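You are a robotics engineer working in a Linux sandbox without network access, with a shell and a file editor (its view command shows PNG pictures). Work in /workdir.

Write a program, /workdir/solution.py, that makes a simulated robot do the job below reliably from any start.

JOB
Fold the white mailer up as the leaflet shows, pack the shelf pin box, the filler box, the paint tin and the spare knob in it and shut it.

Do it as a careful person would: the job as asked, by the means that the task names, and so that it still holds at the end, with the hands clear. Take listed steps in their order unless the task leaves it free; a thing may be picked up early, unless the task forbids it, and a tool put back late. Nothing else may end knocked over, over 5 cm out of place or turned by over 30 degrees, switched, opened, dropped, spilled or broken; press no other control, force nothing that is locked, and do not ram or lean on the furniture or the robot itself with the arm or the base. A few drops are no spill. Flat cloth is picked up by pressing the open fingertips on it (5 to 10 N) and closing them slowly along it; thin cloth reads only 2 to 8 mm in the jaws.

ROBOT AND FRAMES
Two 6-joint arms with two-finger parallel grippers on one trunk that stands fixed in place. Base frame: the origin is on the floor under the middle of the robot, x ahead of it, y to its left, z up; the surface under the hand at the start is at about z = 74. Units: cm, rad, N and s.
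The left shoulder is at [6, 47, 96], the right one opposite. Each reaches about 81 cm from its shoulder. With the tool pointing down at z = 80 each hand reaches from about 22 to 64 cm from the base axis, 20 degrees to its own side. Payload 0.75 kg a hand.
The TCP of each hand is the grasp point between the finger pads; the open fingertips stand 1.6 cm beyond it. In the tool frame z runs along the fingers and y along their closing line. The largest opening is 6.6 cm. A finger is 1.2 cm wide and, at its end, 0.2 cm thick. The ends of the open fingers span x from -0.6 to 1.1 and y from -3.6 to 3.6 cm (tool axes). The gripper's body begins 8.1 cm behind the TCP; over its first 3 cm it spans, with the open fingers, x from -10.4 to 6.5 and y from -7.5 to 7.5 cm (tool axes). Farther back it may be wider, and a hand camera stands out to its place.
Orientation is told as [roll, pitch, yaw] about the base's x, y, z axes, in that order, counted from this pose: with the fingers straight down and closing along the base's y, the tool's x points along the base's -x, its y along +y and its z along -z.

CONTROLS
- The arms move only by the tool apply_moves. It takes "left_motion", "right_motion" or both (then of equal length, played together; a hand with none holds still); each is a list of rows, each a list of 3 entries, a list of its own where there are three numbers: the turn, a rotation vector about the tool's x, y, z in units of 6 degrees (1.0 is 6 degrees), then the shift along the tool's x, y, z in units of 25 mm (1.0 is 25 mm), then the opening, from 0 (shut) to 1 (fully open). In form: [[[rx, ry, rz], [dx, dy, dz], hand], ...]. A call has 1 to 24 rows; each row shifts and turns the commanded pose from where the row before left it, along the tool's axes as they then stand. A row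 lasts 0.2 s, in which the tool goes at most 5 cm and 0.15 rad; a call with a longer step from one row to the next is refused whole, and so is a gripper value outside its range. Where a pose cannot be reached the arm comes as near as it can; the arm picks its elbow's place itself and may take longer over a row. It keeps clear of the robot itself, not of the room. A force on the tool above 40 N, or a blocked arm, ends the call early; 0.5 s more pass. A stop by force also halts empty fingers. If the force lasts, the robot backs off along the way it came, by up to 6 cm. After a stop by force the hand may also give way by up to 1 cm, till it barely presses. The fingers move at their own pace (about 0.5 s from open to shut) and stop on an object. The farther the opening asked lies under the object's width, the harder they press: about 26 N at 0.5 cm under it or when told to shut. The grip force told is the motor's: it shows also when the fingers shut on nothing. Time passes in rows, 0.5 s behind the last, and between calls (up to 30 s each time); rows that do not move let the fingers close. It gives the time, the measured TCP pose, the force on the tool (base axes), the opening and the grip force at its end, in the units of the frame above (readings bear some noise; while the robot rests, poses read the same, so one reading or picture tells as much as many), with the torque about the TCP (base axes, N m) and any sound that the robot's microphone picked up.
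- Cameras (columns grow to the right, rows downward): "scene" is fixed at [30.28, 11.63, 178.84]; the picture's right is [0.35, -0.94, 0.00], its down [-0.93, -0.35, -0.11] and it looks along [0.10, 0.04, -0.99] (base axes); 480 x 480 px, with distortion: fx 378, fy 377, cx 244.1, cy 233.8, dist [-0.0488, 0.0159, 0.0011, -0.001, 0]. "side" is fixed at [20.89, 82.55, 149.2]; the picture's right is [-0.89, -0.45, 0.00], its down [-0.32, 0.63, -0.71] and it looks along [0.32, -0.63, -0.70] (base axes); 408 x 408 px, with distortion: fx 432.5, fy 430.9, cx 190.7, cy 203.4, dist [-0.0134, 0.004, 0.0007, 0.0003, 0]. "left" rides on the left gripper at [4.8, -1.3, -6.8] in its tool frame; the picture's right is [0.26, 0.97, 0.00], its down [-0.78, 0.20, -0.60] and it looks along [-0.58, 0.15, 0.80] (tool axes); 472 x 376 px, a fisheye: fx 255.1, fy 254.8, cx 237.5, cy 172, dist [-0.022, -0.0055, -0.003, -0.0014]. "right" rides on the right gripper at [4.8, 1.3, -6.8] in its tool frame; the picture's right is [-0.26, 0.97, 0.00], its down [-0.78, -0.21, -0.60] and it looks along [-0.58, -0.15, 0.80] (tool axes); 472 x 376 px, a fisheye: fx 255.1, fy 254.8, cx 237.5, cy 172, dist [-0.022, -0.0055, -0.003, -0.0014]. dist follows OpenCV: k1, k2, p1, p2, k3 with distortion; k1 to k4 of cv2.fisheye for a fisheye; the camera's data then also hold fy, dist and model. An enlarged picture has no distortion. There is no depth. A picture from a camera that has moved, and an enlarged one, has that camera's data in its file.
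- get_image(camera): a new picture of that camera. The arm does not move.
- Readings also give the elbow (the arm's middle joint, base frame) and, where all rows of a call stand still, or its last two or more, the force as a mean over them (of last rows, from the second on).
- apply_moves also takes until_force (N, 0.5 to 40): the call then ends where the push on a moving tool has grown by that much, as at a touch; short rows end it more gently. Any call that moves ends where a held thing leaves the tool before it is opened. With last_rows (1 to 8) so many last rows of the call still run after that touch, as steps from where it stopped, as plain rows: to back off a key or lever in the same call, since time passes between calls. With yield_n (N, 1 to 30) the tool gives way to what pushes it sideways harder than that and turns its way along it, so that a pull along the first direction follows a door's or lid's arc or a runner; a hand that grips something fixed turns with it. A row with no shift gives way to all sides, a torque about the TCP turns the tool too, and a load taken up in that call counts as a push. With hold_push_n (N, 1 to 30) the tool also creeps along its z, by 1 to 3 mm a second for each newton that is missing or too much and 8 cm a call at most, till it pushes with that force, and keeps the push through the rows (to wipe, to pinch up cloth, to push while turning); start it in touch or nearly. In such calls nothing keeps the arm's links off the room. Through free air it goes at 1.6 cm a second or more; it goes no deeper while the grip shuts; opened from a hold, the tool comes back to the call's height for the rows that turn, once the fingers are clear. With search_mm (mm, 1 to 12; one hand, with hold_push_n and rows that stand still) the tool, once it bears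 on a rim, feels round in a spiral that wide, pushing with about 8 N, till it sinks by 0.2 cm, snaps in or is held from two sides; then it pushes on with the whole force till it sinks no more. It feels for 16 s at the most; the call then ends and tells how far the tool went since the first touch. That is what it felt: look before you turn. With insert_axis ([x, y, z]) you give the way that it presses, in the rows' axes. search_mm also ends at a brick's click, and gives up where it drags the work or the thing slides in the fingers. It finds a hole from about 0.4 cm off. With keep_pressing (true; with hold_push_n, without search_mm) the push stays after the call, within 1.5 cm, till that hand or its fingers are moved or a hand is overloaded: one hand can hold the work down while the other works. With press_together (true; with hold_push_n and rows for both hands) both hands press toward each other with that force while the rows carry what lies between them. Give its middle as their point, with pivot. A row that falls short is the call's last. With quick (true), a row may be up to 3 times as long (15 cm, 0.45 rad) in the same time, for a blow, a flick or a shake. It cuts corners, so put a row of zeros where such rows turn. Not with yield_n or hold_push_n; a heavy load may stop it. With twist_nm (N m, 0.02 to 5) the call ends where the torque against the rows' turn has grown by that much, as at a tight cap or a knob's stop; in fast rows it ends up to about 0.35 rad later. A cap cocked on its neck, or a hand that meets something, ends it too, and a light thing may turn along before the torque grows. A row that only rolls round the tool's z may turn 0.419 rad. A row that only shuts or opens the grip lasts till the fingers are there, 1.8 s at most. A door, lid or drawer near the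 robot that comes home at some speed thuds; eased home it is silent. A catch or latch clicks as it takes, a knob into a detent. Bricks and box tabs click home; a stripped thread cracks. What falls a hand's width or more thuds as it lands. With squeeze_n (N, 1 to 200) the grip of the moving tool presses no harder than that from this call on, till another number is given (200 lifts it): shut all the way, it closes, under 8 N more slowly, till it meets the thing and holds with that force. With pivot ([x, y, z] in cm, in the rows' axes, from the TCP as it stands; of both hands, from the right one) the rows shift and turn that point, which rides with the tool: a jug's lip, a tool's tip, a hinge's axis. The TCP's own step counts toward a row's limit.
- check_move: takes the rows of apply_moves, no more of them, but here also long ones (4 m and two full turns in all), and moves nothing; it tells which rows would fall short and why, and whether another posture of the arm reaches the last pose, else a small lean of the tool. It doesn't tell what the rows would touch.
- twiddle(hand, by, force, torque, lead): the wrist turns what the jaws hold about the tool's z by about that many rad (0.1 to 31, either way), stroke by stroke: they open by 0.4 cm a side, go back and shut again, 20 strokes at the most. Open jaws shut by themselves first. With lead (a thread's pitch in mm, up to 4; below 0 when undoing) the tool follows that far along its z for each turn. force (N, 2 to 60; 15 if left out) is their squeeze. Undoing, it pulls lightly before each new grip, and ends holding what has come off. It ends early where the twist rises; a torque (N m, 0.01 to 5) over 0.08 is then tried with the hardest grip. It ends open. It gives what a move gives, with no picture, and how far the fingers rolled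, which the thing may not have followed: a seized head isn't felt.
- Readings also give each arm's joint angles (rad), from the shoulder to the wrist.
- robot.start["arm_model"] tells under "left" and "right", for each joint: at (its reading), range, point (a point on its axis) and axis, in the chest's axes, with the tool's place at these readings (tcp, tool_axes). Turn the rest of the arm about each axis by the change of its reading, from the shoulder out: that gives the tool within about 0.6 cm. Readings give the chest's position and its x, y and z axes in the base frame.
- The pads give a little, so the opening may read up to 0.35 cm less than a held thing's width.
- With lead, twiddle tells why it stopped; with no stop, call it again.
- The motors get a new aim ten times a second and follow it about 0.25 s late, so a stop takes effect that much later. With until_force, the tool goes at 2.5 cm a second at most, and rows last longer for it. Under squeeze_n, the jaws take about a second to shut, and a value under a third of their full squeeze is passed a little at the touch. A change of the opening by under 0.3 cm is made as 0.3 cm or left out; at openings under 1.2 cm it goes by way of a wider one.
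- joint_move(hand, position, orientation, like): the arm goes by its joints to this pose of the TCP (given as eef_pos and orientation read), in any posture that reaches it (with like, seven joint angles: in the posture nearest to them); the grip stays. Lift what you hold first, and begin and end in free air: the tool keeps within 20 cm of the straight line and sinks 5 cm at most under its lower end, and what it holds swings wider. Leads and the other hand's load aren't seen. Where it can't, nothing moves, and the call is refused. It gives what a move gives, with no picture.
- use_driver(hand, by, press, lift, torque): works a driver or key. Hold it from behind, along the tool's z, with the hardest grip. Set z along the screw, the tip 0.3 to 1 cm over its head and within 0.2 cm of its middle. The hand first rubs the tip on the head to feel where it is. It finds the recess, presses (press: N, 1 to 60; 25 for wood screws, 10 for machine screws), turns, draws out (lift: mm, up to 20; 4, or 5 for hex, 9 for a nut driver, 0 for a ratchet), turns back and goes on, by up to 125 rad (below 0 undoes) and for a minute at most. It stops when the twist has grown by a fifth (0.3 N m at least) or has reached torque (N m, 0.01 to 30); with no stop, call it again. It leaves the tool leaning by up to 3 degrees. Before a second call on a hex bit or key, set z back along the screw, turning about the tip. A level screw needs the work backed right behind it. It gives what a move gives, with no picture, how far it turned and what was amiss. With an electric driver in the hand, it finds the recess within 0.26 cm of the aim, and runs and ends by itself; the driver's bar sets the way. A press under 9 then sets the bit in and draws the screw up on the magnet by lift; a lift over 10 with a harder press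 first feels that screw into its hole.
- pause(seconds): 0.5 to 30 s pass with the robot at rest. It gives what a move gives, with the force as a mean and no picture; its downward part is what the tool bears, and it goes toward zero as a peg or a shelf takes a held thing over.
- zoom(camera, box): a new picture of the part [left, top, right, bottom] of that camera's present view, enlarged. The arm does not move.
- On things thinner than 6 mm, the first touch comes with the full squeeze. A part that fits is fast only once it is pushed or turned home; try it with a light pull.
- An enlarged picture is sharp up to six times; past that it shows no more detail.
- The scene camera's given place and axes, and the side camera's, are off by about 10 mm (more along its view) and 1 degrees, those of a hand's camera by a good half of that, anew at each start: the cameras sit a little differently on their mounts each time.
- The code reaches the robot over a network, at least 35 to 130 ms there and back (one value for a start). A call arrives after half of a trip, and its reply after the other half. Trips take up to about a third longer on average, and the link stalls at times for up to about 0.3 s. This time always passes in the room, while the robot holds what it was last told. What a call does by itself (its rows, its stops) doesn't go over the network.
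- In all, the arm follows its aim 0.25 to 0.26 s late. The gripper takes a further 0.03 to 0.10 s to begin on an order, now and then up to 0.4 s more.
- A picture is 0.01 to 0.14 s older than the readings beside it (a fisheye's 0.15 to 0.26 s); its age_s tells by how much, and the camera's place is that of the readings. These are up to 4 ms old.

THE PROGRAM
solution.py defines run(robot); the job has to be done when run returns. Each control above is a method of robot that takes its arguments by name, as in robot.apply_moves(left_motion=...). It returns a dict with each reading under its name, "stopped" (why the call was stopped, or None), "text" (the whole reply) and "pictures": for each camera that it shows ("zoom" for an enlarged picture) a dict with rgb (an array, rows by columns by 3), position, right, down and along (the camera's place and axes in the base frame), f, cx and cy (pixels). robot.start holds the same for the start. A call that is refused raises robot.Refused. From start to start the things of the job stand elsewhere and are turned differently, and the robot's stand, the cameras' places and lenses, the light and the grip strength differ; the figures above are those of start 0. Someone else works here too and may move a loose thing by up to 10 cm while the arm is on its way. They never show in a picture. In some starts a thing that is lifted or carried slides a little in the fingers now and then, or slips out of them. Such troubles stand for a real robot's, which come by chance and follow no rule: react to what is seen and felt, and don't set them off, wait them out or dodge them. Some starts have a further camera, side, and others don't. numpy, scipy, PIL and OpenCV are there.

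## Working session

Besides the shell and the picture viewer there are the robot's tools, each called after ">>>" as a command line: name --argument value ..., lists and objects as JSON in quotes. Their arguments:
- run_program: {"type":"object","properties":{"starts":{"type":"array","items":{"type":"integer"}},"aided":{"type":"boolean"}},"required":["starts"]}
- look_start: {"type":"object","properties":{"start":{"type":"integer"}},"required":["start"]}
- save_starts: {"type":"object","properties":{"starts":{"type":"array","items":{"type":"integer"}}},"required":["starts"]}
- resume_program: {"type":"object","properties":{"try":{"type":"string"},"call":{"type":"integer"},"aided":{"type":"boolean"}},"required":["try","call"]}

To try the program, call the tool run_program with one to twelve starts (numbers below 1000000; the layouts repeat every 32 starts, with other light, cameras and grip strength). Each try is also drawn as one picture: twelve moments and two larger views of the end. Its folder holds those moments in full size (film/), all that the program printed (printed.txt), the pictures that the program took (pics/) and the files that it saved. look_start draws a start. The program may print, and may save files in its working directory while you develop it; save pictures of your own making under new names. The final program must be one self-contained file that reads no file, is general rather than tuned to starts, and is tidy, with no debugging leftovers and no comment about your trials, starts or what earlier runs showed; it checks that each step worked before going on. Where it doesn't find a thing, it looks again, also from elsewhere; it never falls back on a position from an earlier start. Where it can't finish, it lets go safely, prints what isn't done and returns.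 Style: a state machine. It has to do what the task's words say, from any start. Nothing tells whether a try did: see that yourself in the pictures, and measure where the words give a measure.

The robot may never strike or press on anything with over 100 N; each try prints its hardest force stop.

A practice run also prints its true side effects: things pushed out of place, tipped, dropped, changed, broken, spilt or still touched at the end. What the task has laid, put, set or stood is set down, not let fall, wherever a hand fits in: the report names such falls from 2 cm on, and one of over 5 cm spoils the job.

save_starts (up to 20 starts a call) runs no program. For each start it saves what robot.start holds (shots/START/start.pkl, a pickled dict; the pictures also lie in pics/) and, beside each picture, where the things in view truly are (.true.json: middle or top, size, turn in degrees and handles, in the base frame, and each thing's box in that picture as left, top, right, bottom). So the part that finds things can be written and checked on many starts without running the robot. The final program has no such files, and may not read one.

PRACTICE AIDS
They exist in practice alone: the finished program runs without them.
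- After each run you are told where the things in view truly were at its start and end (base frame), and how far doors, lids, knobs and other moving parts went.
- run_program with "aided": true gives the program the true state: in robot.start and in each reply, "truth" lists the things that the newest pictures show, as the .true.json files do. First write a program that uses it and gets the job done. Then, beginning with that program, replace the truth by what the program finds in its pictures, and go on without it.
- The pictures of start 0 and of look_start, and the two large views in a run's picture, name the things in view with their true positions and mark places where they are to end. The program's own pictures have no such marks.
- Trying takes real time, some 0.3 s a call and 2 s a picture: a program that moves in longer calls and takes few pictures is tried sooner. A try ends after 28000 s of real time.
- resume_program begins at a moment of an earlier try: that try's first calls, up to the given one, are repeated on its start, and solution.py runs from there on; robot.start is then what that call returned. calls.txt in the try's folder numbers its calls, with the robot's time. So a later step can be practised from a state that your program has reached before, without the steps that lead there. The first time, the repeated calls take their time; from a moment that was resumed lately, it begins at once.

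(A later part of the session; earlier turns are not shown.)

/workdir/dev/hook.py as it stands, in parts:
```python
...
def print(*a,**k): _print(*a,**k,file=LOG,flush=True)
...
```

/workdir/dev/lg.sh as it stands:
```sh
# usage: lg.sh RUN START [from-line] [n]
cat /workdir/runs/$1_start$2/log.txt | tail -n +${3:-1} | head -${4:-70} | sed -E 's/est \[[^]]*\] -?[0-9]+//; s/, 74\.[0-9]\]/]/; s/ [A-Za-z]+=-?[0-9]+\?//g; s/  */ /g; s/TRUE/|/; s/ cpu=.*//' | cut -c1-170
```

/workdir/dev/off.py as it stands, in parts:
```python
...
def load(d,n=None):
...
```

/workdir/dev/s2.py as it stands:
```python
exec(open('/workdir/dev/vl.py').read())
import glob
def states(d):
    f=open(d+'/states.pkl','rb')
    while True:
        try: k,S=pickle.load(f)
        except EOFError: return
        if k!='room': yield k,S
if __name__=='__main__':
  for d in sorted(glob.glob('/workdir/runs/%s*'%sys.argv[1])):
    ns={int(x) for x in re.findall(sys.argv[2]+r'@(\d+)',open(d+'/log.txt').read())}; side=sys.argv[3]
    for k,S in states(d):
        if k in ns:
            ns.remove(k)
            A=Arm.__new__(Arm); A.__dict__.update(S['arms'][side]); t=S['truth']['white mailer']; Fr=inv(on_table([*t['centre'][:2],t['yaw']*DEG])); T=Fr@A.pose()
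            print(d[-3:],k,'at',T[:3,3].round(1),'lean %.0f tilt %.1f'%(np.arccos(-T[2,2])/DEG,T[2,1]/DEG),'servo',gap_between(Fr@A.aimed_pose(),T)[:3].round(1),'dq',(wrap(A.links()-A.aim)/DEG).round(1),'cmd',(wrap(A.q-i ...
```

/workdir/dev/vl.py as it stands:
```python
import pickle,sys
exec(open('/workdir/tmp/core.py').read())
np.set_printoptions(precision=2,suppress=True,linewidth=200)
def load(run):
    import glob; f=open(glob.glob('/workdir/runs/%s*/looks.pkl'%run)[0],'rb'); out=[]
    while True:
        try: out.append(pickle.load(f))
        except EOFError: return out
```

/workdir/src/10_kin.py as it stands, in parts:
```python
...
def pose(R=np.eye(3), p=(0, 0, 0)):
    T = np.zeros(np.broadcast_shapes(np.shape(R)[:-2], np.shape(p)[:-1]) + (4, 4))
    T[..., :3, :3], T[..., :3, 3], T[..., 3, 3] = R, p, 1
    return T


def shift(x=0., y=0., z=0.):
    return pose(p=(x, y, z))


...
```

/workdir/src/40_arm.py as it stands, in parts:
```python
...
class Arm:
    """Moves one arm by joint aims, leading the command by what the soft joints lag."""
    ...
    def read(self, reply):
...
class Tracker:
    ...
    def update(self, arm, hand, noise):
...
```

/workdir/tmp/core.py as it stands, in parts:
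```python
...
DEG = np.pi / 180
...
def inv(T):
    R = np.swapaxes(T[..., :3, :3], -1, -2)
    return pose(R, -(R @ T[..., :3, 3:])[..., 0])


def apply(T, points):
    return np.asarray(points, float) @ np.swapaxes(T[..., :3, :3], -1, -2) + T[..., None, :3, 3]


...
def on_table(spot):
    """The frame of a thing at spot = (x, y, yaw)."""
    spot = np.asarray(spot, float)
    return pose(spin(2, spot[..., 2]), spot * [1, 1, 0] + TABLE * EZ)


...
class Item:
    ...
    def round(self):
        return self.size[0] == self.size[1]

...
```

```bash
cd /workdir && cat > dev/it2.py <<'E'
exec(open('/workdir/dev/off.py').read())
import sys
for a in sys.argv[1:]:
    run,s=a.split('_'); f=open('/workdir/runs/%s_start%s/states.pkl'%(run,s),'rb'); last=None; print(a)
    while True:
        try: k,v=pickle.load(f)
        except EOFError: break
        if k=='room': continue
        T=v['truth']; m=T['white mailer']; F=inv(on_table([*m['centre'][:2],m['yaw']*DEG]))
        P=np.array([apply(F,[T[n]['centre']])[0][:2] for n in('paint tin','spare knob','filler box','shelf pin box')]); P[abs(P).max(1)>9]=99
        if last is None or abs(P-last).max()>.5:
            last=P; print('  ',k,v['j']['state'],' '.join('-' if p[0]==99 else str(p.round(1)) for p in P),'m',m['centre'],m['yaw'],m['tilt'])
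E
OMP_NUM_THREADS=1 python dev/it2.py 064_9 064_12 064_4 | cut -c1-150
```

```text
064_9
   13 find - - - - m [46.1, 20.5, 74.1] -67.0 0
   563 pack_things [-0.4 -6.5] - - - m [42.2, 22.3, 74.2] 100.0 0
   567 pack_things [-0.8 -1.5] - - - m [42.2, 22.3, 74.2] 100.0 0
   600 pack_things [-0.8 -1.5] [-0.4 -3.1] - - m [42.2, 22.3, 74.2] 100.0 0
   604 pack_things [-0.8 -1.5] [-0.9  2.3] - - m [42.2, 22.3, 74.2] 100.0 0
   637 pack_things [-0.8 -1.5] [-0.9  2.3] [-4.4 -5.1] - m [42.2, 22.3, 74.2] 100.0 0
   642 pack_things [ 0.7 -1.6] [-0.7  2.4] [-4.7  1.4] - m [42.5, 22.0, 74.1] 99.0 0
   643 pack_things [ 0.7 -1.6] [-0.7  2.4] [-4.2  1.4] - m [42.5, 22.0, 74.2] 99.0 0
   674 pack_things [ 0.7 -1.6] [-0.7  2.4] [-4.2  1.4] [ 4.3 -4.4] m [42.5, 22.0, 74.2] 99.0 0
   679 pack_things [-0.3 -3.5] [-0.7  2.4] [-4.2  1.4] [ 3.1 -0.1] m [42.5, 22.0, 74.1] 99.0 0
064_12
   13 find - - - - m [37.9, 25.6, 74.1] -151.0 0
   550 pack_things [-0.9 -6.7] - - - m [44.6, 16.6, 74.1] 81.0 0
   555 pack_things [-1.  -1.7] - - - m [44.6, 16.6, 74.1] 81.0 0
   571 pack_things [-1.  -1.7] [-0.7 -2.7] - - m [44.6, 16.6, 74.1] 81.0 0
   576 pack_things [-0.9 -2.1] [-1.1  2.7] - - m [44.6, 16.6, 74.1] 81.0 0
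   618 pack_things [-0.9 -2.2] [-1.1  2.4] [-3.9 -4.3] - m [44.3, 26.4, 74.1] 80.0 0
   623 pack_things [ 0.3 -2.2] [-0.8  2.6] [-4.7  1.4] - m [44.8, 25.4, 74.1] 78.0 0
   654 pack_things [ 0.3 -2.2] [-0.8  2.6] [-4.6  1.4] [ 4.4 -3.6] m [44.8, 25.4, 74.1] 78.0 0
   659 pack_things [-0.4 -2.8] [-0.8  2.6] [-4.6  1.4] [3.3 0.4] m [44.8, 25.4, 74.1] 78.0 0
064_4
   13 find - - - - m [48.7, 24.7, 74.1] -35.0 0
   516 pack_things [-1.  -7.2] - - - m [48.7, -5.1, 74.2] -99.0 0
   520 pack_things [-0.4 -0.9] - - - m [48.7, -5.1, 74.2] -99.0 0
   564 pack_things [-0.2 -0.9] [-0.6 -2.4] - - m [47.6, 8.3, 74.2] -91.0 0
   568 pack_things [-0.2 -0.9] [-0.4  2.7] - - m [47.6, 8.3, 74.2] -91.0 0
   599 pack_things [-0.2 -0.9] [-0.4  2.7] [-4.1 -4.6] - m [47.6, 8.3, 74.2] -91.0 0
   603 pack_things [ 0.9 -0.6] [-0.4  2.7] [-4.2  0.7] - m [47.6, 8.3, 74.2] -91.0 0
   633 pack_things [ 0.9 -0.6] [-0.4  2.7] [-4.2  0.7] [ 4.1 -5. ] m [47.6, 8.3, 74.2] -91.0 0
   638 pack_things [-0.6 -2.3] [-0.4  2.7] [-4.2  0.7] [3.5 1. ] m [47.6, 8.3, 74.2] -91.0 0
```

```bash
cd /workdir && for s in 1 2 4 9 16; do echo == $s; grep -E -A1 "^Trouble" runs/064_start$s/log.txt | grep -v "^--" | cut -c1-150; done
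```

```text
== 1
Trouble while closing the sides: stopped in row 4 (left hand): the force on the tool passed its limit at 40 N (the readings are from after the stop); 
   at play < follow < trace < trace < roll < close_sides < step Trouble
Trouble while closing the sides: stopped in row 4 (left hand): the force on the tool passed its limit at 45 N (the readings are from after the stop); 
   at play < follow < trace < trace < roll < close_sides < step Trouble
Trouble while closing the sides: stopped in row 5 (left hand): the force on the tool passed its limit at 40 N (the readings are from after the stop); 
   at play < follow < trace < trace < roll < close_sides < step Trouble
Trouble while closing the sides: stopped in row 5 (left hand): the force on the tool passed its limit at 40 N (the readings are from after the stop); 
   at play < follow < trace < trace < roll < close_sides < step Trouble
== 2
Trouble while closing the sides: the mailer is not where it was expected
   at look < reach < reach_ < pinch < drag < drag_ < bring Unseen
Trouble while closing the sides: stopped in row 15 (left hand): the force on the tool passed its limit at 46 N (the readings are from after the stop);
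   at play < follow < trace < trace < roll < close_sides < step Trouble
Trouble while closing the sides: stopped in row 5 (left hand): the force on the tool passed its limit at 40 N (the readings are from after the stop); 
   at play < follow < trace < trace < roll < close_sides < step Trouble
Trouble while closing the sides: a pose is out of reach
   at follow < trace < level < hold < roll < close_sides < step Trouble
Trouble while folding the tuck flap: the mailer is not where it was expected
   at look < reach < reach_ < pinch < drag < drag_ < bring Unseen
Trouble while folding the tuck flap: the mailer is not where it was expected
   at look < reach < reach_ < pinch < drag < drag_ < bring Unseen
== 4
Trouble while closing the sides: stopped in row 16 (left hand): the force on the tool passed its limit at 48 N (the readings are from after the stop);
   at play < follow < trace < trace < roll < close_sides < step Trouble
Trouble while closing the sides: stopped in row 5 (left hand): the force on the tool passed its limit at 40 N (the readings are from after the stop); 
   at play < follow < trace < trace < click < roll < close_sides Trouble
== 9
Trouble while closing the sides: stopped in row 2 (left hand): the force on the tool passed its limit at 40 N (the readings are from after the stop); 
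   at play < follow < trace < trace < click < roll < close_sides Trouble
Trouble while shutting the lid: stopped in row 4 (left hand): the force on the tool passed its limit at 40 N (the readings are from after the stop); t
   at play < follow < shut < shut_lid < step Trouble
== 16
Trouble while closing the sides: stopped in row 14 (left hand): the force on the tool passed its limit at 45 N (the readings are from after the stop);
   at play < follow < trace < trace < roll < close_sides < step Trouble
Trouble while closing the sides: stopped in row 7 (left hand): the force on the tool passed its limit at 46 N (the readings are from after the stop); 
   at play < follow < trace < trace < roll < close_sides < step Trouble
Trouble while closing the sides: stopped in row 4 (left hand): the force on the tool passed its limit at 40 N (the readings are from after the stop); 
   at play < follow < trace < trace < click < roll < close_sides Trouble
Trouble while folding the lid's wings: the mailer is not where it was expected
   at look < reach < reach_ < pinch < drag < drag_ < bring Unseen
Trouble while folding the lid's wings: a pose is out of reach
   at follow < trace < level < hold < reach < reach_ < pinch Trouble
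Trouble while shutting the lid: stopped in row 4 (left hand): the force on the tool passed its limit at 46 N (the readings are from after the stop); t
   at play < follow < shut < shut_lid < step Trouble
Trouble while shutting the lid: stopped in row 2 (left hand): the force on the tool passed its limit at 48 N (the readings are from after the stop); t
   at play < follow < settle < shut < shut_lid < step Trouble
```

```bash
cd /workdir && n=$(grep -n "SOUND" runs/064_start4/log.txt | head -1 | cut -d: -f1); sh dev/lg.sh 064 4 $((n+3)) 50
```

```text
 low@316 gap 3.47 Fz 1 | [38.1, 21.9] 78 F=91 feL=90 beL=91 oL=19 feR=90 beR=90 oR=90 tR=83 iR=97
 squeezed@319 gap 0.84 Fz -1 | [38.1, 21.6] 78 B=89 feL=95 beL=93 oL=19 feR=90 beR=90 oR=90 tR=83 iR=98
 pushed@322 gap 0.90 Fz 11 | [38.1, 21.6] 78 B=89 feL=94 beL=92 oL=19 feR=90 beR=90 oR=90 tR=83 iR=98
 low@324 gap 3.44 Fz 1 | [38.1, 21.6] 78 F=91 feL=94 beL=92 oL=19 feR=90 beR=90 oR=90 tR=84 iR=95
 squeezed@327 gap 0.84 Fz -1 | [38.1, 21.5] 78 B=89 feL=96 beL=92 oL=19 feR=90 beR=90 oR=90 tR=84 iR=97
 pushed@330 gap 0.90 Fz 14 | [38.0, 21.5] 78 B=89 feL=96 beL=92 oL=19 feR=90 beR=90 oR=90 tR=84 iR=97
 look342l 0.74/166 | [38.0, 21.8] 77 F=91 B=89 beR=90 oR=90 tR=85 iR=95
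 look346l 0.73/152 beR=85~4 | [38.0, 21.8] 77 F=91 B=89 feR=90 beR=90 oR=90 tR=85 iR=95
 look349l 0.67/180 | [38.0, 21.8] 77 F=91 B=89 feR=90 oR=90 tR=85 iR=95
 look352l 0.79/232 | [38.0, 21.8] 77 F=91 B=89 feR=90 oR=90 tR=85 iR=95
STATE close_sides t=663 n=352
STATE close_sides t=663 n=352
drag by front ear R to [ 42. 8. -90.]
 stroke front ear R {} w1 m0.54
 look355l 0.80/59 | [38.0, 21.8] 77
 look363l 0.66/65 | [41.3, 7.4] -91
 look366l 0.72/162 | [41.3, 7.4] -91 feL=90 beL=90 oL=20
 look369r 0.73/143 | [41.3, 7.4] -91 feL=90
 held@378 gap 4.22 Fz 14 | [41.3, 7.4] -91 tilt 2
 look380l 0.70/137 | [41.3, 7.4] -91 tilt 2
 roll 77/7/7@384 gap 0.00 Fz 2 | [41.2, 7.3] -91 feL=90 tL=6 iL=6
 roll 90/73/13@386 gap 4.65 Fz 2 | [41.2, 7.2] -91 feL=90 oL=90 tL=64 iL=12
 TEXT 387 stopped in row 16 (left hand): the force on the tool passed its limit at 48 N (the readings are from after the stop); the commanded pose is now the measured one
Trouble while closing the sides: stopped in row 16 (left hand): the force on the tool passed its limit at 48 N (the readings are from after the stop); the commanded pose 
 at play < follow < trace < trace < roll < close_sides < step Trouble
 trouble@388 gap 2.73 Fz 1 | [41.3, 7.0] -91 feL=97 beL=97 oL=91 tL=88 iL=7
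STATE close_sides t=737 n=388
 look400l 0.67/189 beL=96~1 tL=25~18 iL=37~18 | [43.4, 2.7] -89 feL=90 beL=90 oL=50 tL=48
 look403l 0.67/224 beL=96~1 tL=25~13 iL=40~12 | [43.4, 2.7] -89 feL=90 beL=90 oL=50 tL=48
 look406l 0.64/143 beL=96~1 oL=45~2 tL=81~13 iL=95~12 | [43.4, 2.7] -89 feL=90 beL=90 oL=50 tL=48
 look409l 0.67/180 beL=96~30 oL=46~2 tL=84~13 iL=92~12 | [43.4, 2.7] -89 feL=90 beL=90 oL=50 tL=48
 look412l 0.56/103 tL=85~13 iL=98~12 | [43.4, 2.7] -89 feL=90 beL=90 oL=50 tL=48
 look415r 0.70/135 tL=18~13 iL=11~12 | [43.4, 2.7] -89 tL=48
 held@423 gap 4.19 Fz 15 | [43.4, 2.8] -89
 look425l 0.63/114 iL=17~12 | [43.4, 2.8] -89
 roll 72/90/98@428 gap 0.53 Fz 8 | [43.8, 1.5] -90 feL=100 beL=100 oL=91 tL=48
 roll 90/89/77@430 gap 2.45 Fz -4 | [44.1, 0.2] -91 feL=110 oL=91 tL=48
 roll 90/90/74@432 gap 2.57 Fz 2 | [44.2, -0.2] -92 feL=110 oL=91 tL=48
 TEXT 433 stopped in row 5 (left hand): the force on the tool passed its limit at 40 N (the readings are from after the stop); the commanded pose is now the measured one
Trouble while closing the sides: stopped in row 5 (left hand): the force on the tool passed its limit at 40 N (the readings are from after the stop); the commanded pose i
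 at play < follow < trace < trace < click < roll < close_sides Trouble
 trouble@434 gap 3.29 Fz -1 | [44.6, -1.4] -94 feL=95 beL=95 oL=89 tL=48
STATE close_sides t=841 n=434
 look446l 0.69/169 beL=94~1 tL=38~18 iL=14~18 | [46.1, -5.4] -97 feL=90 beL=90 oL=52 tL=48
 look449l 0.61/193 beL=94~30 tL=43~10 iL=8~11 | [46.1, -5.4] -97 feL=90 beL=90 oL=52 tL=48
 look452l 0.65/199 tL=38~10 iL=13~11 | [46.1, -5.4] -97 feL=90 beL=90 oL=52 tL=48
 look455l 0.74/254 tL=38~10 iL=13~11 | [46.1, -5.4] -97 feL=90 beL=90 oL=52 tL=48
 look458l 0.68/117 tL=36~10 iL=14~11 | [46.1, -5.4] -97 feL=90 beL=90 oL=52 tL=48
 look461r 0.70/140 tL=33~10 iL=17~11 | [46.1, -5.4] -97 tL=48
 held@471 gap 4.22 Fz 13 | [46.3, -5.4] -98
```

```bash
cd /workdir && for s in 2 16 1; do n=$(grep -n "TEXT.*force on the tool" runs/064_start$s/log.txt | head -1 | cut -d: -f1); echo == $s; sh dev/lg.sh 064 $s $((n-6)) 12 | grep -v "^Trouble\| at play"; done; echo; for s in 6 7 12 13 15; do grep -E "^  roll" runs/064_start$s/log.txt | sed -E 's/ [A-Za-z]+=-?[0-9]+\?//g; s/ [fb]e[LR]=[0-9]+//g' | cut -c1-130; done; cat dev/pk.py | head -20
```

```text
== 2
 look357l 0.70/183 | [39.8, 13.7] -90 feL=72 beL=89 oL=17
 look360r 0.60/115 | [39.8, 13.7] -90 feL=72
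 held@370 gap 4.21 Fz 12 | [39.8, 13.6] -90 tilt 3
 look372l 0.71/169 | [39.8, 13.6] -90 tilt 3
 roll 77/7/7@376 gap 0.00 Fz 1 | [39.8, 13.5] -91 tilt 1 feL=88 oL=80 tL=7 iL=6
 roll 90/73/13@378 gap 4.57 Fz 4 | [39.7, 13.3] -90 feL=90 oL=90 tL=64 iL=12
 TEXT 379 stopped in row 15 (left hand): the force on the tool passed its limit at 46 N (the readings are from after the stop); the commanded pose is now the measured one
 trouble@380 gap 2.81 Fz 5 | [39.7, 13.3] -90 feL=94 beL=94 oL=90 tL=90 iL=7
STATE close_sides t=685 n=380
 look392l 0.67/178 feL=71~13 tL=31~18 iL=17~18 | [40.1, 11.4] -86 feL=93 beL=90 oL=50 tL=49
== 16
 look383l 0.70/155 | [41.4, 9.9] -90 feL=91 beL=84 oL=20
 look386r 0.72/135 | [41.4, 9.9] -90 feL=91
 held@395 gap 4.20 Fz 13 | [41.4, 9.8] -90 tilt 2
 look397l 0.71/151 | [41.4, 9.8] -90 tilt 2
 roll 77/7/7@401 gap 0.00 Fz 2 | [41.4, 9.7] -90 tilt 1 feL=91 tL=7 iL=6
 roll 90/73/13@403 gap 4.62 Fz 2 | [41.3, 9.5] -90 feL=91 oL=85 tL=72 iL=13
 TEXT 404 stopped in row 14 (left hand): the force on the tool passed its limit at 45 N (the readings are from after the stop); the commanded pose is now the measured one
 trouble@405 gap 3.05 Fz 1 | [41.3, 9.5] -90 feL=92 beL=90 oL=90 tL=90 iL=7
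STATE close_sides t=751 n=405
 look417l 0.70/202 tL=30~18 iL=18~18 | [42.2, 6.7] -85 feL=91 beL=85 oL=44 tL=48
== 1
 look408l 0.74/106 tR=49~10 iR=54~10 | [36.0, 18.0] 80 F=83 B=81 feR=89 beR=90 oR=52 tR=54 iR=64
 look411r 0.66/160 tR=57~10 iR=60~10 | [36.0, 18.0] 80 feL=90 beL=87 oL=20 feR=89 tR=54 iR=64
 held@417 gap 6.50 Fz 24 | [36.0, 18.0] 80 F=84 B=83 feL=94 beL=91 oL=20
 look419l 0.69/99 beL=87~7 | [36.0, 18.0] 80 F=84 B=83 feL=94 beL=91 oL=20
 look422l 0.68/80 beL=87~7 | [36.0, 18.0] 80 F=93 B=88 feL=94 beL=92 wL=-3 oL=19
 roll 72/55/74@425 gap 2.75 Fz 23 | [36.0, 18.0] 80 feL=95 beL=92 wL=-3 oL=19 feR=89 beR=100 oR=56 tR=46 iR=74
 TEXT 426 stopped in row 4 (left hand): the force on the tool passed its limit at 40 N (the readings are from after the stop); the commanded pose is now the measured one
 trouble@427 gap 2.90 Fz 0 | [36.3, 17.8] 78 feL=93 beL=90 oL=19 feR=90 beR=101 oR=57 tR=46 iR=73
STATE close_sides t=791 n=427
 look438l 0.74/166 iR=61~18 | [40.5, 17.0] 74 F=73 B=72 feR=91 beR=90 oR=51 tR=48 iR=66

  roll 81/7/7@352 gap 0.00 Fz -4 TRUE [35.7, 23.2, 74.2] 80 B=85 wL=-6 oL=19 oR=85 tR=6 iR=5
  roll 90/78/13@354 gap 5.14 Fz 4 TRUE [35.7, 23.2, 74.1] 80 B=85 wL=-6 oL=19 oR=83 tR=84 iR=11
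  roll 90/90/74@358 gap 2.48 Fz -3 TRUE [35.7, 23.2, 74.1] 79 B=85 wL=-6 oL=19 oR=90 tR=95 iR=59
  roll 77/7/7@412 gap 0.00 Fz 3 TRUE [39.6, 17.1, 74.2] -81 oL=78 tL=7 iL=6
  roll 90/73/13@414 gap 4.58 Fz 3 TRUE [39.6, 17.1, 74.1] -81 oL=86 tL=72 iL=13
  roll 90/90/74@416 gap 2.66 Fz 6 TRUE [39.6, 17.1, 74.1] -81 oL=90 tL=99 iL=50
  roll 86/8/8@323 gap 0.00 Fz 2 TRUE [42.2, 15.6, 74.2] -100 B=87 oL=90 tL=7 iL=5 oR=17
  roll 90/78/13@325 gap 5.19 Fz 5 TRUE [42.2, 15.6, 74.1] -100 B=87 oL=84 tL=87 iL=11 oR=17
  roll 90/90/74@327 gap 2.66 Fz 8 TRUE [42.2, 15.6, 74.1] -100 F=84 oL=90 tL=91 iL=62 oR=17
  roll 77/7/7@395 gap 0.00 Fz -3 TRUE [35.6, 13.0, 74.2] 71 tilt 1 oR=78 tR=6 iR=6
  roll 90/73/13@397 gap 4.59 Fz 3 TRUE [35.6, 13.0, 74.1] 71 oR=88 tR=72 iR=13
  roll 90/90/74@399 gap 2.56 Fz 5 TRUE [35.6, 13.0, 74.1] 71 oR=90 tR=99 iR=52
  roll 81/7/7@421 gap 0.00 Fz 2 TRUE [42.0, 12.0, 74.3] -100 tilt 1 oL=83 tL=6 iL=5 oR=19
  roll 90/78/14@423 gap 5.15 Fz 4 TRUE [42.0, 12.0, 74.1] -100 oL=86 tL=83 iL=12 oR=18
  roll 90/90/74@425 gap 2.69 Fz 3 TRUE [42.0, 12.0, 74.1] -100 F=89 oL=90 tL=99 iL=53 oR=18
  roll 77/7/7@481 gap 0.00 Fz -2 TRUE [40.4, 10.2, 74.2] 70 oR=79 tR=6 iR=6
  roll 90/73/13@483 gap 4.60 Fz 2 TRUE [40.4, 10.2, 74.1] 70 oR=90 tR=72 iR=12
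  roll 90/90/74@485 gap 2.65 Fz 6 TRUE [40.4, 10.2, 74.1] 70 oR=90 tR=99 iR=52
  roll 81/7/7@316 gap 0.00 Fz -3 TRUE [36.0, 20.2, 74.1] 79 B=89 oL=18 oR=83 tR=6 iR=6
  roll 90/78/13@318 gap 5.19 Fz 4 TRUE [36.0, 20.2, 74.1] 79 B=89 oL=18 oR=83 tR=85 iR=11
  roll 90/90/74@322 gap 2.52 Fz 3 TRUE [36.0, 20.2, 74.1] 79 F=87 oL=18 oR=90 tR=99 iR=52
  roll 86/8/8@386 gap 0.00 Fz 3 TRUE [39.8, 15.5, 74.2] -91 oL=89 tL=6 iL=5
  roll 90/78/14@388 gap 5.23 Fz 4 TRUE [39.8, 15.5, 74.1] -91 oL=85 tL=84 iL=11
  roll 90/90/74@390 gap 2.79 Fz 4 TRUE [39.8, 15.5, 74.1] -91 oL=90 tL=99 iL=51
  roll 81/7/7@303 gap 0.00 Fz -3 TRUE [36.1, 23.7, 74.1] 78 F=91 oL=19 oR=83 tR=6 iR=5
  roll 90/78/13@305 gap 5.15 Fz 4 TRUE [36.1, 23.7, 74.1] 78 F=91 oL=19 oR=84 tR=86 iR=11
  roll 90/90/74@307 gap 2.46 Fz 7 TRUE [36.1, 23.7, 74.1] 78 F=91 oL=19 oR=90 tR=99 iR=55
  roll 77/7/7@354 gap 0.00 Fz 2 TRUE [45.8, 5.9, 74.2] -80 oL=77 tL=6 iL=6
  roll 90/73/13@356 gap 4.62 Fz 3 TRUE [45.8, 5.8, 74.1] -79 oL=86 tL=79 iL=12
  roll 90/90/74@358 gap 2.68 Fz 6 TRUE [45.8, 5.8, 74.1] -79 oL=90 tL=99 iL=53
# usage: pk.py RUN_startS[:n1,n2,...] ... [size]: pictures taken at these calls side by side -> tmp/pk.png
import sys,glob,cv2,numpy as np,re
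ims=[]; size=int(sys.argv[-1]) if sys.argv[-1].isdigit() else 400
for a in sys.argv[1:]:
    if a.isdigit(): continue
    r,ns=a.split(':'); d='/workdir/runs/'+r.replace('_','_start')
    calls=[l.split() for l in open(d+'/calls.txt') if re.match(r' *\d+ ',l)]
    fs=[f for f in sorted(glob.glob(d+'/pics/*.png'),key=lambda f:int(f.split('/')[-1].split('_')[0])) if '/000_' not in f]
    num=[int(c[0]) for c in calls if c[3] in('zoom','get_image')][-len(fs):]
    for n in map(int,ns.split(',')):
        i=int(np.argmin([abs(k-n) for k in num])); im=cv2.imread(fs[i]); im=cv2.resize(im,(size,size*im.shape[0]//im.shape[1]),interpolation=cv2.INTER_AREA); im=np.vstack([im,np.zeros((size-im.shape[0],size,3),np.uint8)])
        cv2.putText(im,'%s %d'%(r,num[i]),(3,14),0,.5,(0,0,255),1); ims.append(im)
w=min(len(ims),1200//size); ims+=[ims[0]*0]*(-len(ims)%w)
cv2.imwrite('/workdir/tmp/pk.png',np.vstack([np.hstack(ims[i:i+w]) for i in range(0,len(ims),w)]))
```

```bash
cd /workdir && python dev/pk.py 064_4:384,386,388 064_2:378,380 064_16:405 064_6:414,416 064_15:356 && cat dev/s5.py && grep -A3 -E "^ *38[5-8] " runs/064_start4/calls.txt | cut -c1-200 | head
```

```text
__name__='x'; exec(open('/workdir/dev/s2.py').read())
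a,b=map(int,sys.argv[2:4]); side=(sys.argv+['left'])[4]; last=None
for k,S in states('/workdir/runs/'+sys.argv[1].replace('_','_start')):
    if a<=k<=b and k!=last:
        last=k; A=Arm.__new__(Arm); A.__dict__.update(S['arms'][side]); t=S['truth']['white mailer']; Fr=inv(on_table([*t['centre'][:2],t['yaw']*DEG])); T=Fr@A.pose()
        print(k,'at',T[:3,3].round(1),'servo',gap_between(Fr@A.aimed_pose(),T)[:3].round(1),'q',A.q.round(2),'dq',(wrap(A.links()-A.aim)/DEG).round(1),'low %.1f'%apply(T,np.vstack([body_corners(side),finger_corners(A.gap)]))[:,2].min(),A.force.round())
385 733.6 s apply_moves
386 733.7 s zoom
387 737.4 s apply_moves
388 737.6 s zoom
389 738.9 s apply_moves
390 739.7 s joint_move
391 741.2 s apply_moves
```

View /workdir/tmp/pk.png

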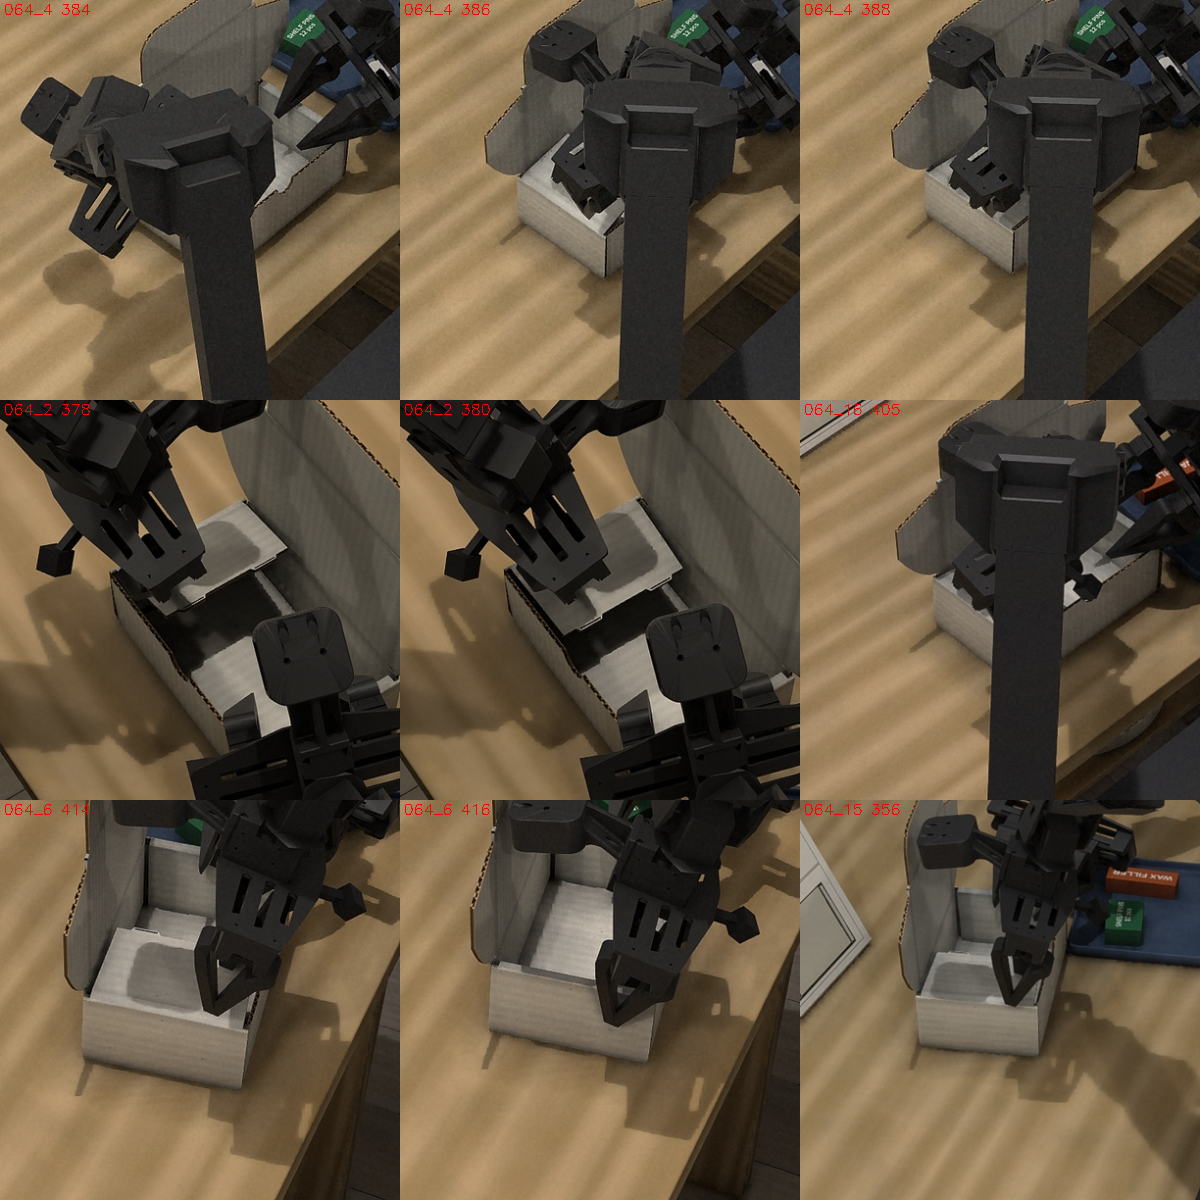

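```bash
cd /workdir && export OMP_NUM_THREADS=1; python dev/s5.py 064_4 384 388; python dev/s5.py 064_2 376 380; python dev/s5.py 064_16 401 405; python dev/s5.py 064_6 412 416; python dev/s5.py 064_15 354 358; python dev/s5.py 064_13 386 390; for s in 6 7 12 13 15; do grep -E "^  roll 90/7" runs/064_start$s/log.txt | cut -c1-170; done; python dev/pk.py 064_2:378,380 600
```

```text
384 at [-10.3  -2.6   9.4] servo [0.1 0.1 0.1] q [-0.48  0.34  2.   -0.91  0.72  0.28] dq [-0.  -0.2  0.1 -0.3 -0.3 -0. ] low 9.4 [-6.  5.  2.]
386 at [-7.2 -3.   7.1] servo [ 0.6 -0.2  0.4] q [-0.9   0.45  1.77  0.33  0.79 -1.04] dq [-0.4 -0.4 -0.2 -0.7 -0.3 -0.2] low 6.9 [-4.  5.  2.]
388 at [-7.8 -2.1  5.7] servo [0. 0. 0.] q [-0.89  0.49  1.77  0.38  0.74 -1.09] dq [0. 0. 0. 0. 0. 0.] low 5.5 [ 1. -0.  1.]
376 at [-10.3  -3.6   9.2] servo [-0.   0.1  0. ] q [-0.34  0.23  2.17 -0.96  0.74  0.38] dq [ 0.1  0.  -0.1 -0.  -0.1 -0.4] low 9.2 [-7.  4.  1.]
378 at [-7.6 -3.6  6.7] servo [ 0.3 -0.1  0.1] q [-0.83  0.31  2.    0.33  0.7  -1.07] dq [-0.1  0.  -0.4 -1.1  0.3  0.7] low 6.5 [-3.  5.  4.]
380 at [-7.8 -2.5  5.2] servo [0. 0. 0.] q [-0.82  0.35  2.01  0.41  0.63 -1.13] dq [0. 0. 0. 0. 0. 0.] low 5.0 [0. 1. 5.]
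401 at [-10.1  -2.6   9.3] servo [-0.   0.1 -0. ] q [-0.41  0.32  2.04 -0.94  0.77  0.26] dq [ 0.1  0.   0.1 -0.4 -0.1  0.6] low 9.3 [-6.  5.  2.]
403 at [-7.3 -2.7  6.7] servo [ 0.3 -0.1  0.1] q [-0.84  0.42  1.82  0.3   0.79 -1.07] dq [-0.1 -0.1 -0.1 -0.7 -0.4  0.6] low 6.6 [-5.  6.  2.]
405 at [-7.4 -2.3  5.5] servo [0. 0. 0.] q [-0.85  0.45  1.82  0.35  0.76 -1.12] dq [0. 0. 0. 0. 0. 0.] low 5.4 [-2.  3.  1.]
412 at [-11.   -2.7   9.3] servo [-0.2  0.3  0. ] q [-0.26  0.14  2.36 -1.11  0.65  0.47] dq [ 0.4 -0.1  0.  -0.3 -0.2  0.9] low 9.2 [-5.  4.  3.]
414 at [-7.9 -2.8  6.8] servo [0.2 0.2 0.2] q [-0.79  0.25  2.12  0.37  0.64 -1.25] dq [ 0.1 -0.2 -0.3 -0.2 -0.2  0.1] low 6.7 [-4.  5.  3.]
416 at [-8.3 -2.6  2.8] servo [-0.4  0.4  0.1] q [-0.78  0.36  2.14  0.44  0.54 -1.34] dq [ 0.6 -0.  -0.3  0.2  0.7 -0.1] low 2.7 [-3.  6.  6.]
354 at [-10.6  -3.    9. ] servo [-0.1  0.1 -0.2] q [-0.51  0.39  1.98 -1.06  0.59  0.12] dq [ 0.2  0.2  0.1 -0.3 -0.   0.1] low 9.0 [-6.  6.  2.]
356 at [-8.  -2.8  6.6] servo [0.  0.1 0.1] q [-0.85  0.57  1.57  0.28  0.89 -1.24] dq [ 0.3 -0.1 -0.1 -0.6 -0.1  0.2] low 6.4 [-5.  8.  3.]
358 at [-7.9 -2.9  2.7] servo [-0.1  0.   0.1] q [-0.85  0.65  1.58  0.3   0.8  -1.28] dq [ 0.3 -0.2  0.1 -0.7 -0.   0.4] low 2.6 [-6.  8.  6.]
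386 at [-8.9 -3.3  9.3] servo [0.  0.  0.1] q [-0.31  0.26  2.19 -0.99  0.75  0.48] dq [-0.  -0.1 -0.  -0.1  0.   0.1] low 9.3 [-5.  4.  3.]
388 at [-7.7 -3.2  6.6] servo [0.3 0.1 0.3] q [-0.76  0.28  2.1   0.35  0.58 -1.02] dq [-0.2 -0.1 -0.7 -0.2  0.6 -0.1] low 6.5 [ 1. -2.  4.]
390 at [-7.7 -3.   3. ] servo [-0.1  0.2  0.2] q [-0.77  0.38  2.1   0.41  0.49 -1.1 ] dq [ 0.2 -0.1 -0.5  0.   0.9 -0.3] low 2.9 [-1.  3.  4.]
  roll 90/78/13@354 gap 5.14 Fz 4 TRUE [35.7, 23.2, 74.1] 80 F=89? B=85 L=-2? feL=101 beL=91 wL=-6 oL=19 feR=91 beR=91 oR=83 tR=84 iR=11
  roll 90/73/13@414 gap 4.58 Fz 3 TRUE [39.6, 17.1, 74.1] -81 feL=90 beL=79? oL=86 tL=72 iL=13
  roll 90/78/13@325 gap 5.19 Fz 5 TRUE [42.2, 15.6, 74.1] -100 F=83? B=87 feL=95 beL=89 oL=84 tL=87 iL=11 feR=93 beR=86 oR=17
  roll 90/73/13@397 gap 4.59 Fz 3 TRUE [35.6, 13.0, 74.1] 71 feR=93 beR=89 oR=88 tR=72 iR=13
  roll 90/78/14@423 gap 5.15 Fz 4 TRUE [42.0, 12.0, 74.1] -100 F=89? B=87? feL=90 beL=89 oL=86 tL=83 iL=12 feR=85 beR=82 oR=18
  roll 90/73/13@483 gap 4.60 Fz 2 TRUE [40.4, 10.2, 74.1] 70 feR=90 beR=90 oR=90 tR=72 iR=12
  roll 90/78/13@318 gap 5.19 Fz 4 TRUE [36.0, 20.2, 74.1] 79 F=87? B=89 feL=93 beL=87 oL=18 feR=90 beR=89 oR=83 tR=85 iR=11
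  roll 90/78/14@388 gap 5.23 Fz 4 TRUE [39.8, 15.5, 74.1] -91 feL=90 beL=89 oL=85 tL=84 iL=11
  roll 90/78/13@305 gap 5.15 Fz 4 TRUE [36.1, 23.7, 74.1] 78 F=91 B=87? feL=96 beL=89 oL=19 feR=90 beR=90 oR=84 tR=86 iR=11
  roll 90/73/13@356 gap 4.62 Fz 3 TRUE [45.8, 5.8, 74.1] -79 feL=90 beL=89 oL=86 tL=79 iL=12
```

View /workdir/tmp/pk.png

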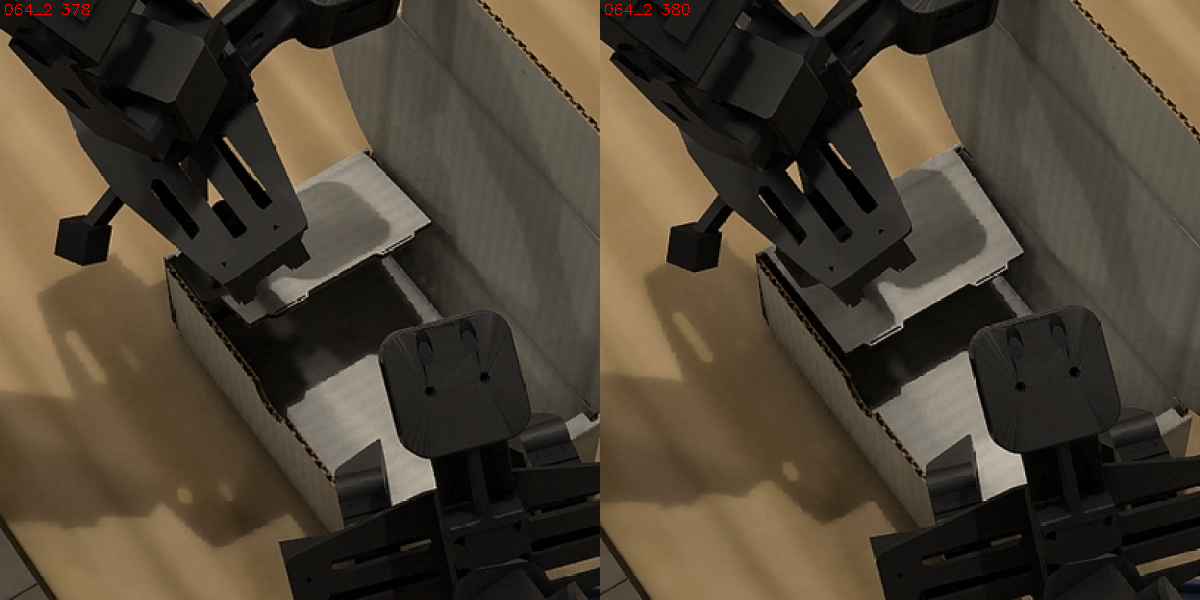

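```bash
cd /workdir && export OMP_NUM_THREADS=1; cat > dev/s6.py <<'E'
__name__='x'; exec(open('/workdir/dev/s2.py').read())
for arg in sys.argv[1:]:
  r,ns=arg.split(':'); ns=list(map(int,ns.split(','))); last=None
  for k,S in states('/workdir/runs/'+r.replace('_','_start')):
    if k in ns and k!=last:
        last=k; A=Arm.__new__(Arm); A.__dict__.update(S['arms']['left']); x=S['box']['x']; Fr=inv(shift(z=x[3])@on_table(x[:3])); T=Fr@A.pose()
        print(r,k,'at',T[:3,3].round(2),'z-axis',T[:3,2].round(2),'gap',A.gap,'F',(Fr[:3,:3]@A.force).round(),'M',(Fr[:3,:3]@A.torque).round(2),' '.join('%s=%.0f'%(''.join(w[0] for w in n.split()[2:]),t['now']) for n,t in S['truth'].items() if 'now' in t and abs(t['now'])>1))
E
python dev/s6.py 064_4:380,386,388 064_2:372,378,380 064_16:397,403,405 064_6:414,416 064_15:356,358 064_13:388,390 064_7:397 064_12:483; sed -n 1,220p src/10_kin.py | grep -n -A14 "def finger_distance"; grep -n -B1 -A8 "^FINGER\|^BODY" src/10_kin.py
```

```text
064_4 380 at [-13.56  -4.28  15.37] z-axis [ 0.04  0.25 -0.97] gap 6.35 F [ 6.  6. -1.] M [-0.01  0.14 -0.09] lfe=90 fw=91 low=20 rfe=90 lbe=90 bw=89 row=90 rwt=95 rbe=90 riw=86
064_4 386 at [-7.25 -3.37  7.  ] z-axis [ 0.02  0.26 -0.97] gap 4.65 F [-5. -4.  2.] M [-0.03 -0.13 -0.05] lfe=90 fw=91 low=90 lwt=64 liw=12 rfe=90 lbe=90 bw=89 row=90 rwt=95 rbe=90 riw=85
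064_4 388 at [-7.64 -2.43  5.62] z-axis [ 0.01  0.29 -0.96] gap 2.73 F [0. 1. 1.] M [-0.06 -0.02 -0.04] lfe=97 fw=91 low=91 lwt=88 liw=7 rfe=90 lbe=97 bw=89 row=90 rwt=94 rbe=90 riw=85
064_2 372 at [-13.74  -4.27  14.79] z-axis [ 0.04  0.25 -0.97] gap 6.41 F [ 4.  5. -2.] M [ 0.07  0.   -0.11] rfe=89 riw=86 fw=88 bw=88 low=17 rwt=95 lfe=72 lbe=89 row=90 rbe=90 tf=-1
064_2 378 at [-7.56 -3.29  6.72] z-axis [ 0.01  0.25 -0.97] gap 4.57 F [-5. -4.  4.] M [-0.02 -0.14 -0.07] rfe=89 riw=85 fw=88 bw=88 low=90 rwt=95 lfe=90 lbe=89 lwt=64 row=90 liw=12 rbe=89 tf=-1
064_2 380 at [-7.76 -2.18  5.25] z-axis [ 0.01  0.29 -0.96] gap 2.81 F [-1.  0.  5.] M [-0.07 -0.04  0.04] rfe=90 riw=85 fw=88 bw=88 low=90 rwt=95 lfe=94 lbe=94 lwt=90 row=90 liw=7 rbe=90 tf=-1
064_16 397 at [-13.67  -4.22  15.13] z-axis [ 0.02  0.25 -0.97] gap 6.61 F [ 6.  7. -1.] M [-0.12  0.04 -0.06] rfe=90 row=90 fw=90 rwt=95 riw=85 rbe=90 bw=89 lfe=91 low=20 lbe=84
064_16 403 at [-7.52 -3.27  6.72] z-axis [ 0.01  0.26 -0.97] gap 4.62 F [-6. -5.  2.] M [ 0.03 -0.15 -0.07] rfe=90 row=90 fw=90 rwt=95 riw=85 rbe=90 bw=89 lfe=91 low=85 lbe=84 lwt=72 liw=13
064_16 405 at [-7.58 -2.86  5.49] z-axis [-0.01  0.28 -0.96] gap 3.05 F [-3. -2.  1.] M [ 0.06 -0.11 -0.04] rfe=90 row=90 fw=90 rwt=95 riw=85 rbe=90 bw=89 lfe=92 low=90 lbe=90 lwt=90 liw=7
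064_6 414 at [-7.62 -3.    6.87] z-axis [ 0.01  0.26 -0.96] gap 4.58 F [-6. -3.  3.] M [ 0.   -0.12 -0.09] rfe=90 fw=90 row=90 rwt=95 riw=85 lfe=90 rbe=90 bw=88 low=86 lwt=72 rlw=1 lbe=79 llw=-1 liw=13
064_6 416 at [-8.03 -2.8   2.87] z-axis [-0.01  0.26 -0.97] gap 2.66 F [-6. -2.  6.] M [-0.04  0.1   0.03] rfe=90 fw=90 row=90 rwt=95 riw=85 lfe=90 rbe=90 bw=88 low=90 lwt=99 rlw=1 lbe=90 llw=-1 liw=50
064_15 356 at [-7.83 -3.08  6.68] z-axis [ 0.01  0.25 -0.97] gap 4.62 F [-8. -3.  3.] M [ 0.   -0.16 -0.05] riw=86 rwt=95 rfe=90 row=90 fw=90 rbe=90 lfe=90 bw=88 low=86 lwt=79 lbe=89 llw=1 liw=12
064_15 358 at [-7.73 -3.18  2.84] z-axis [ 0.    0.25 -0.97] gap 2.68 F [-9. -5.  6.] M [-0.02 -0.09 -0.05] riw=86 rwt=95 rfe=90 row=90 fw=90 rbe=90 lfe=90 bw=88 low=90 lwt=99 lbe=90 llw=1 liw=53
064_13 388 at [-7.78 -3.09  6.62] z-axis [ 0.    0.26 -0.97] gap 5.23 F [2. 1. 4.] M [-0.01 -0.11 -0.06] fw=90 lfe=90 rfe=90 low=85 row=90 lwt=84 bw=88 rwt=95 liw=11 lbe=89 rbe=90 riw=85 tf=-1
064_13 390 at [-7.73 -2.96  2.98] z-axis [-0.01  0.26 -0.97] gap 2.79 F [-3. -1.  4.] M [0.03 0.08 0.05] fw=90 lfe=90 rfe=90 low=90 row=90 lwt=99 bw=88 rwt=95 liw=51 lbe=90 rbe=90 riw=85 tf=-1
064_7 397 at [ 7.31 -2.03  6.69] z-axis [-0.01 -0.   -1.  ] gap 4.59 F [3. 6. 3.] M [-0.03  0.15 -0.06] low=90 lfe=90 fw=90 lwt=95 liw=85 lbe=90 bw=90 rfe=93 row=88 llw=1 rbe=89 rwt=72 riw=13
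064_12 483 at [ 7.48 -1.9   6.81] z-axis [-0.01 -0.   -1.  ] gap 4.6 F [3. 7. 2.] M [-0.05  0.13 -0.03] bw=88 rbe=90 lbe=90 row=90 low=90 fw=89 rwt=72 riw=12 lfe=90 lwt=95 liw=85 rfe=90
189:def finger_distance(points, gap):
190-    x, y, z = columns(points)
191-    y, depth = abs(y) - float(gap) / 2, np.clip(-z, 0, 6.5)
192-    return outside(np.maximum(x - .2 * depth, -x - .35 * depth) - .5, np.maximum(.096 * depth - y, y - .2 - .42 * depth),
193-                   np.maximum(z, -z - 10))
194-
195-
196-@functools.lru_cache()
197-def body_corners(side):
198-    return np.array([[box[i, 0], box[j, 1], box[k, 2]] for box in hand_boxes(side)
199-                     for i in (0, 1) for j in (0, 1) for k in (0, 1)])
200-
201-
202-def finger_corners(gap):
203-    return np.array([[x, s * (gap / 2 + y), z] for s in (1, -1)
```

```bash
cd /workdir && python dev/pk.py 064_4:386,388 064_16:403,405 1000 && python - <<'E'
import cv2,numpy as np
im=cv2.imread('/workdir/tmp/pk.png'); L=[im[i*1000:(i+1)*1000][250:750,180:680] for i in range(4)]
im=np.vstack([np.hstack(L[:2]),np.hstack(L[2:])]); cv2.imwrite('/workdir/tmp/pk.png',(255*(im/255)**.6).astype('uint8'))
E
```

```text
(no output)
```

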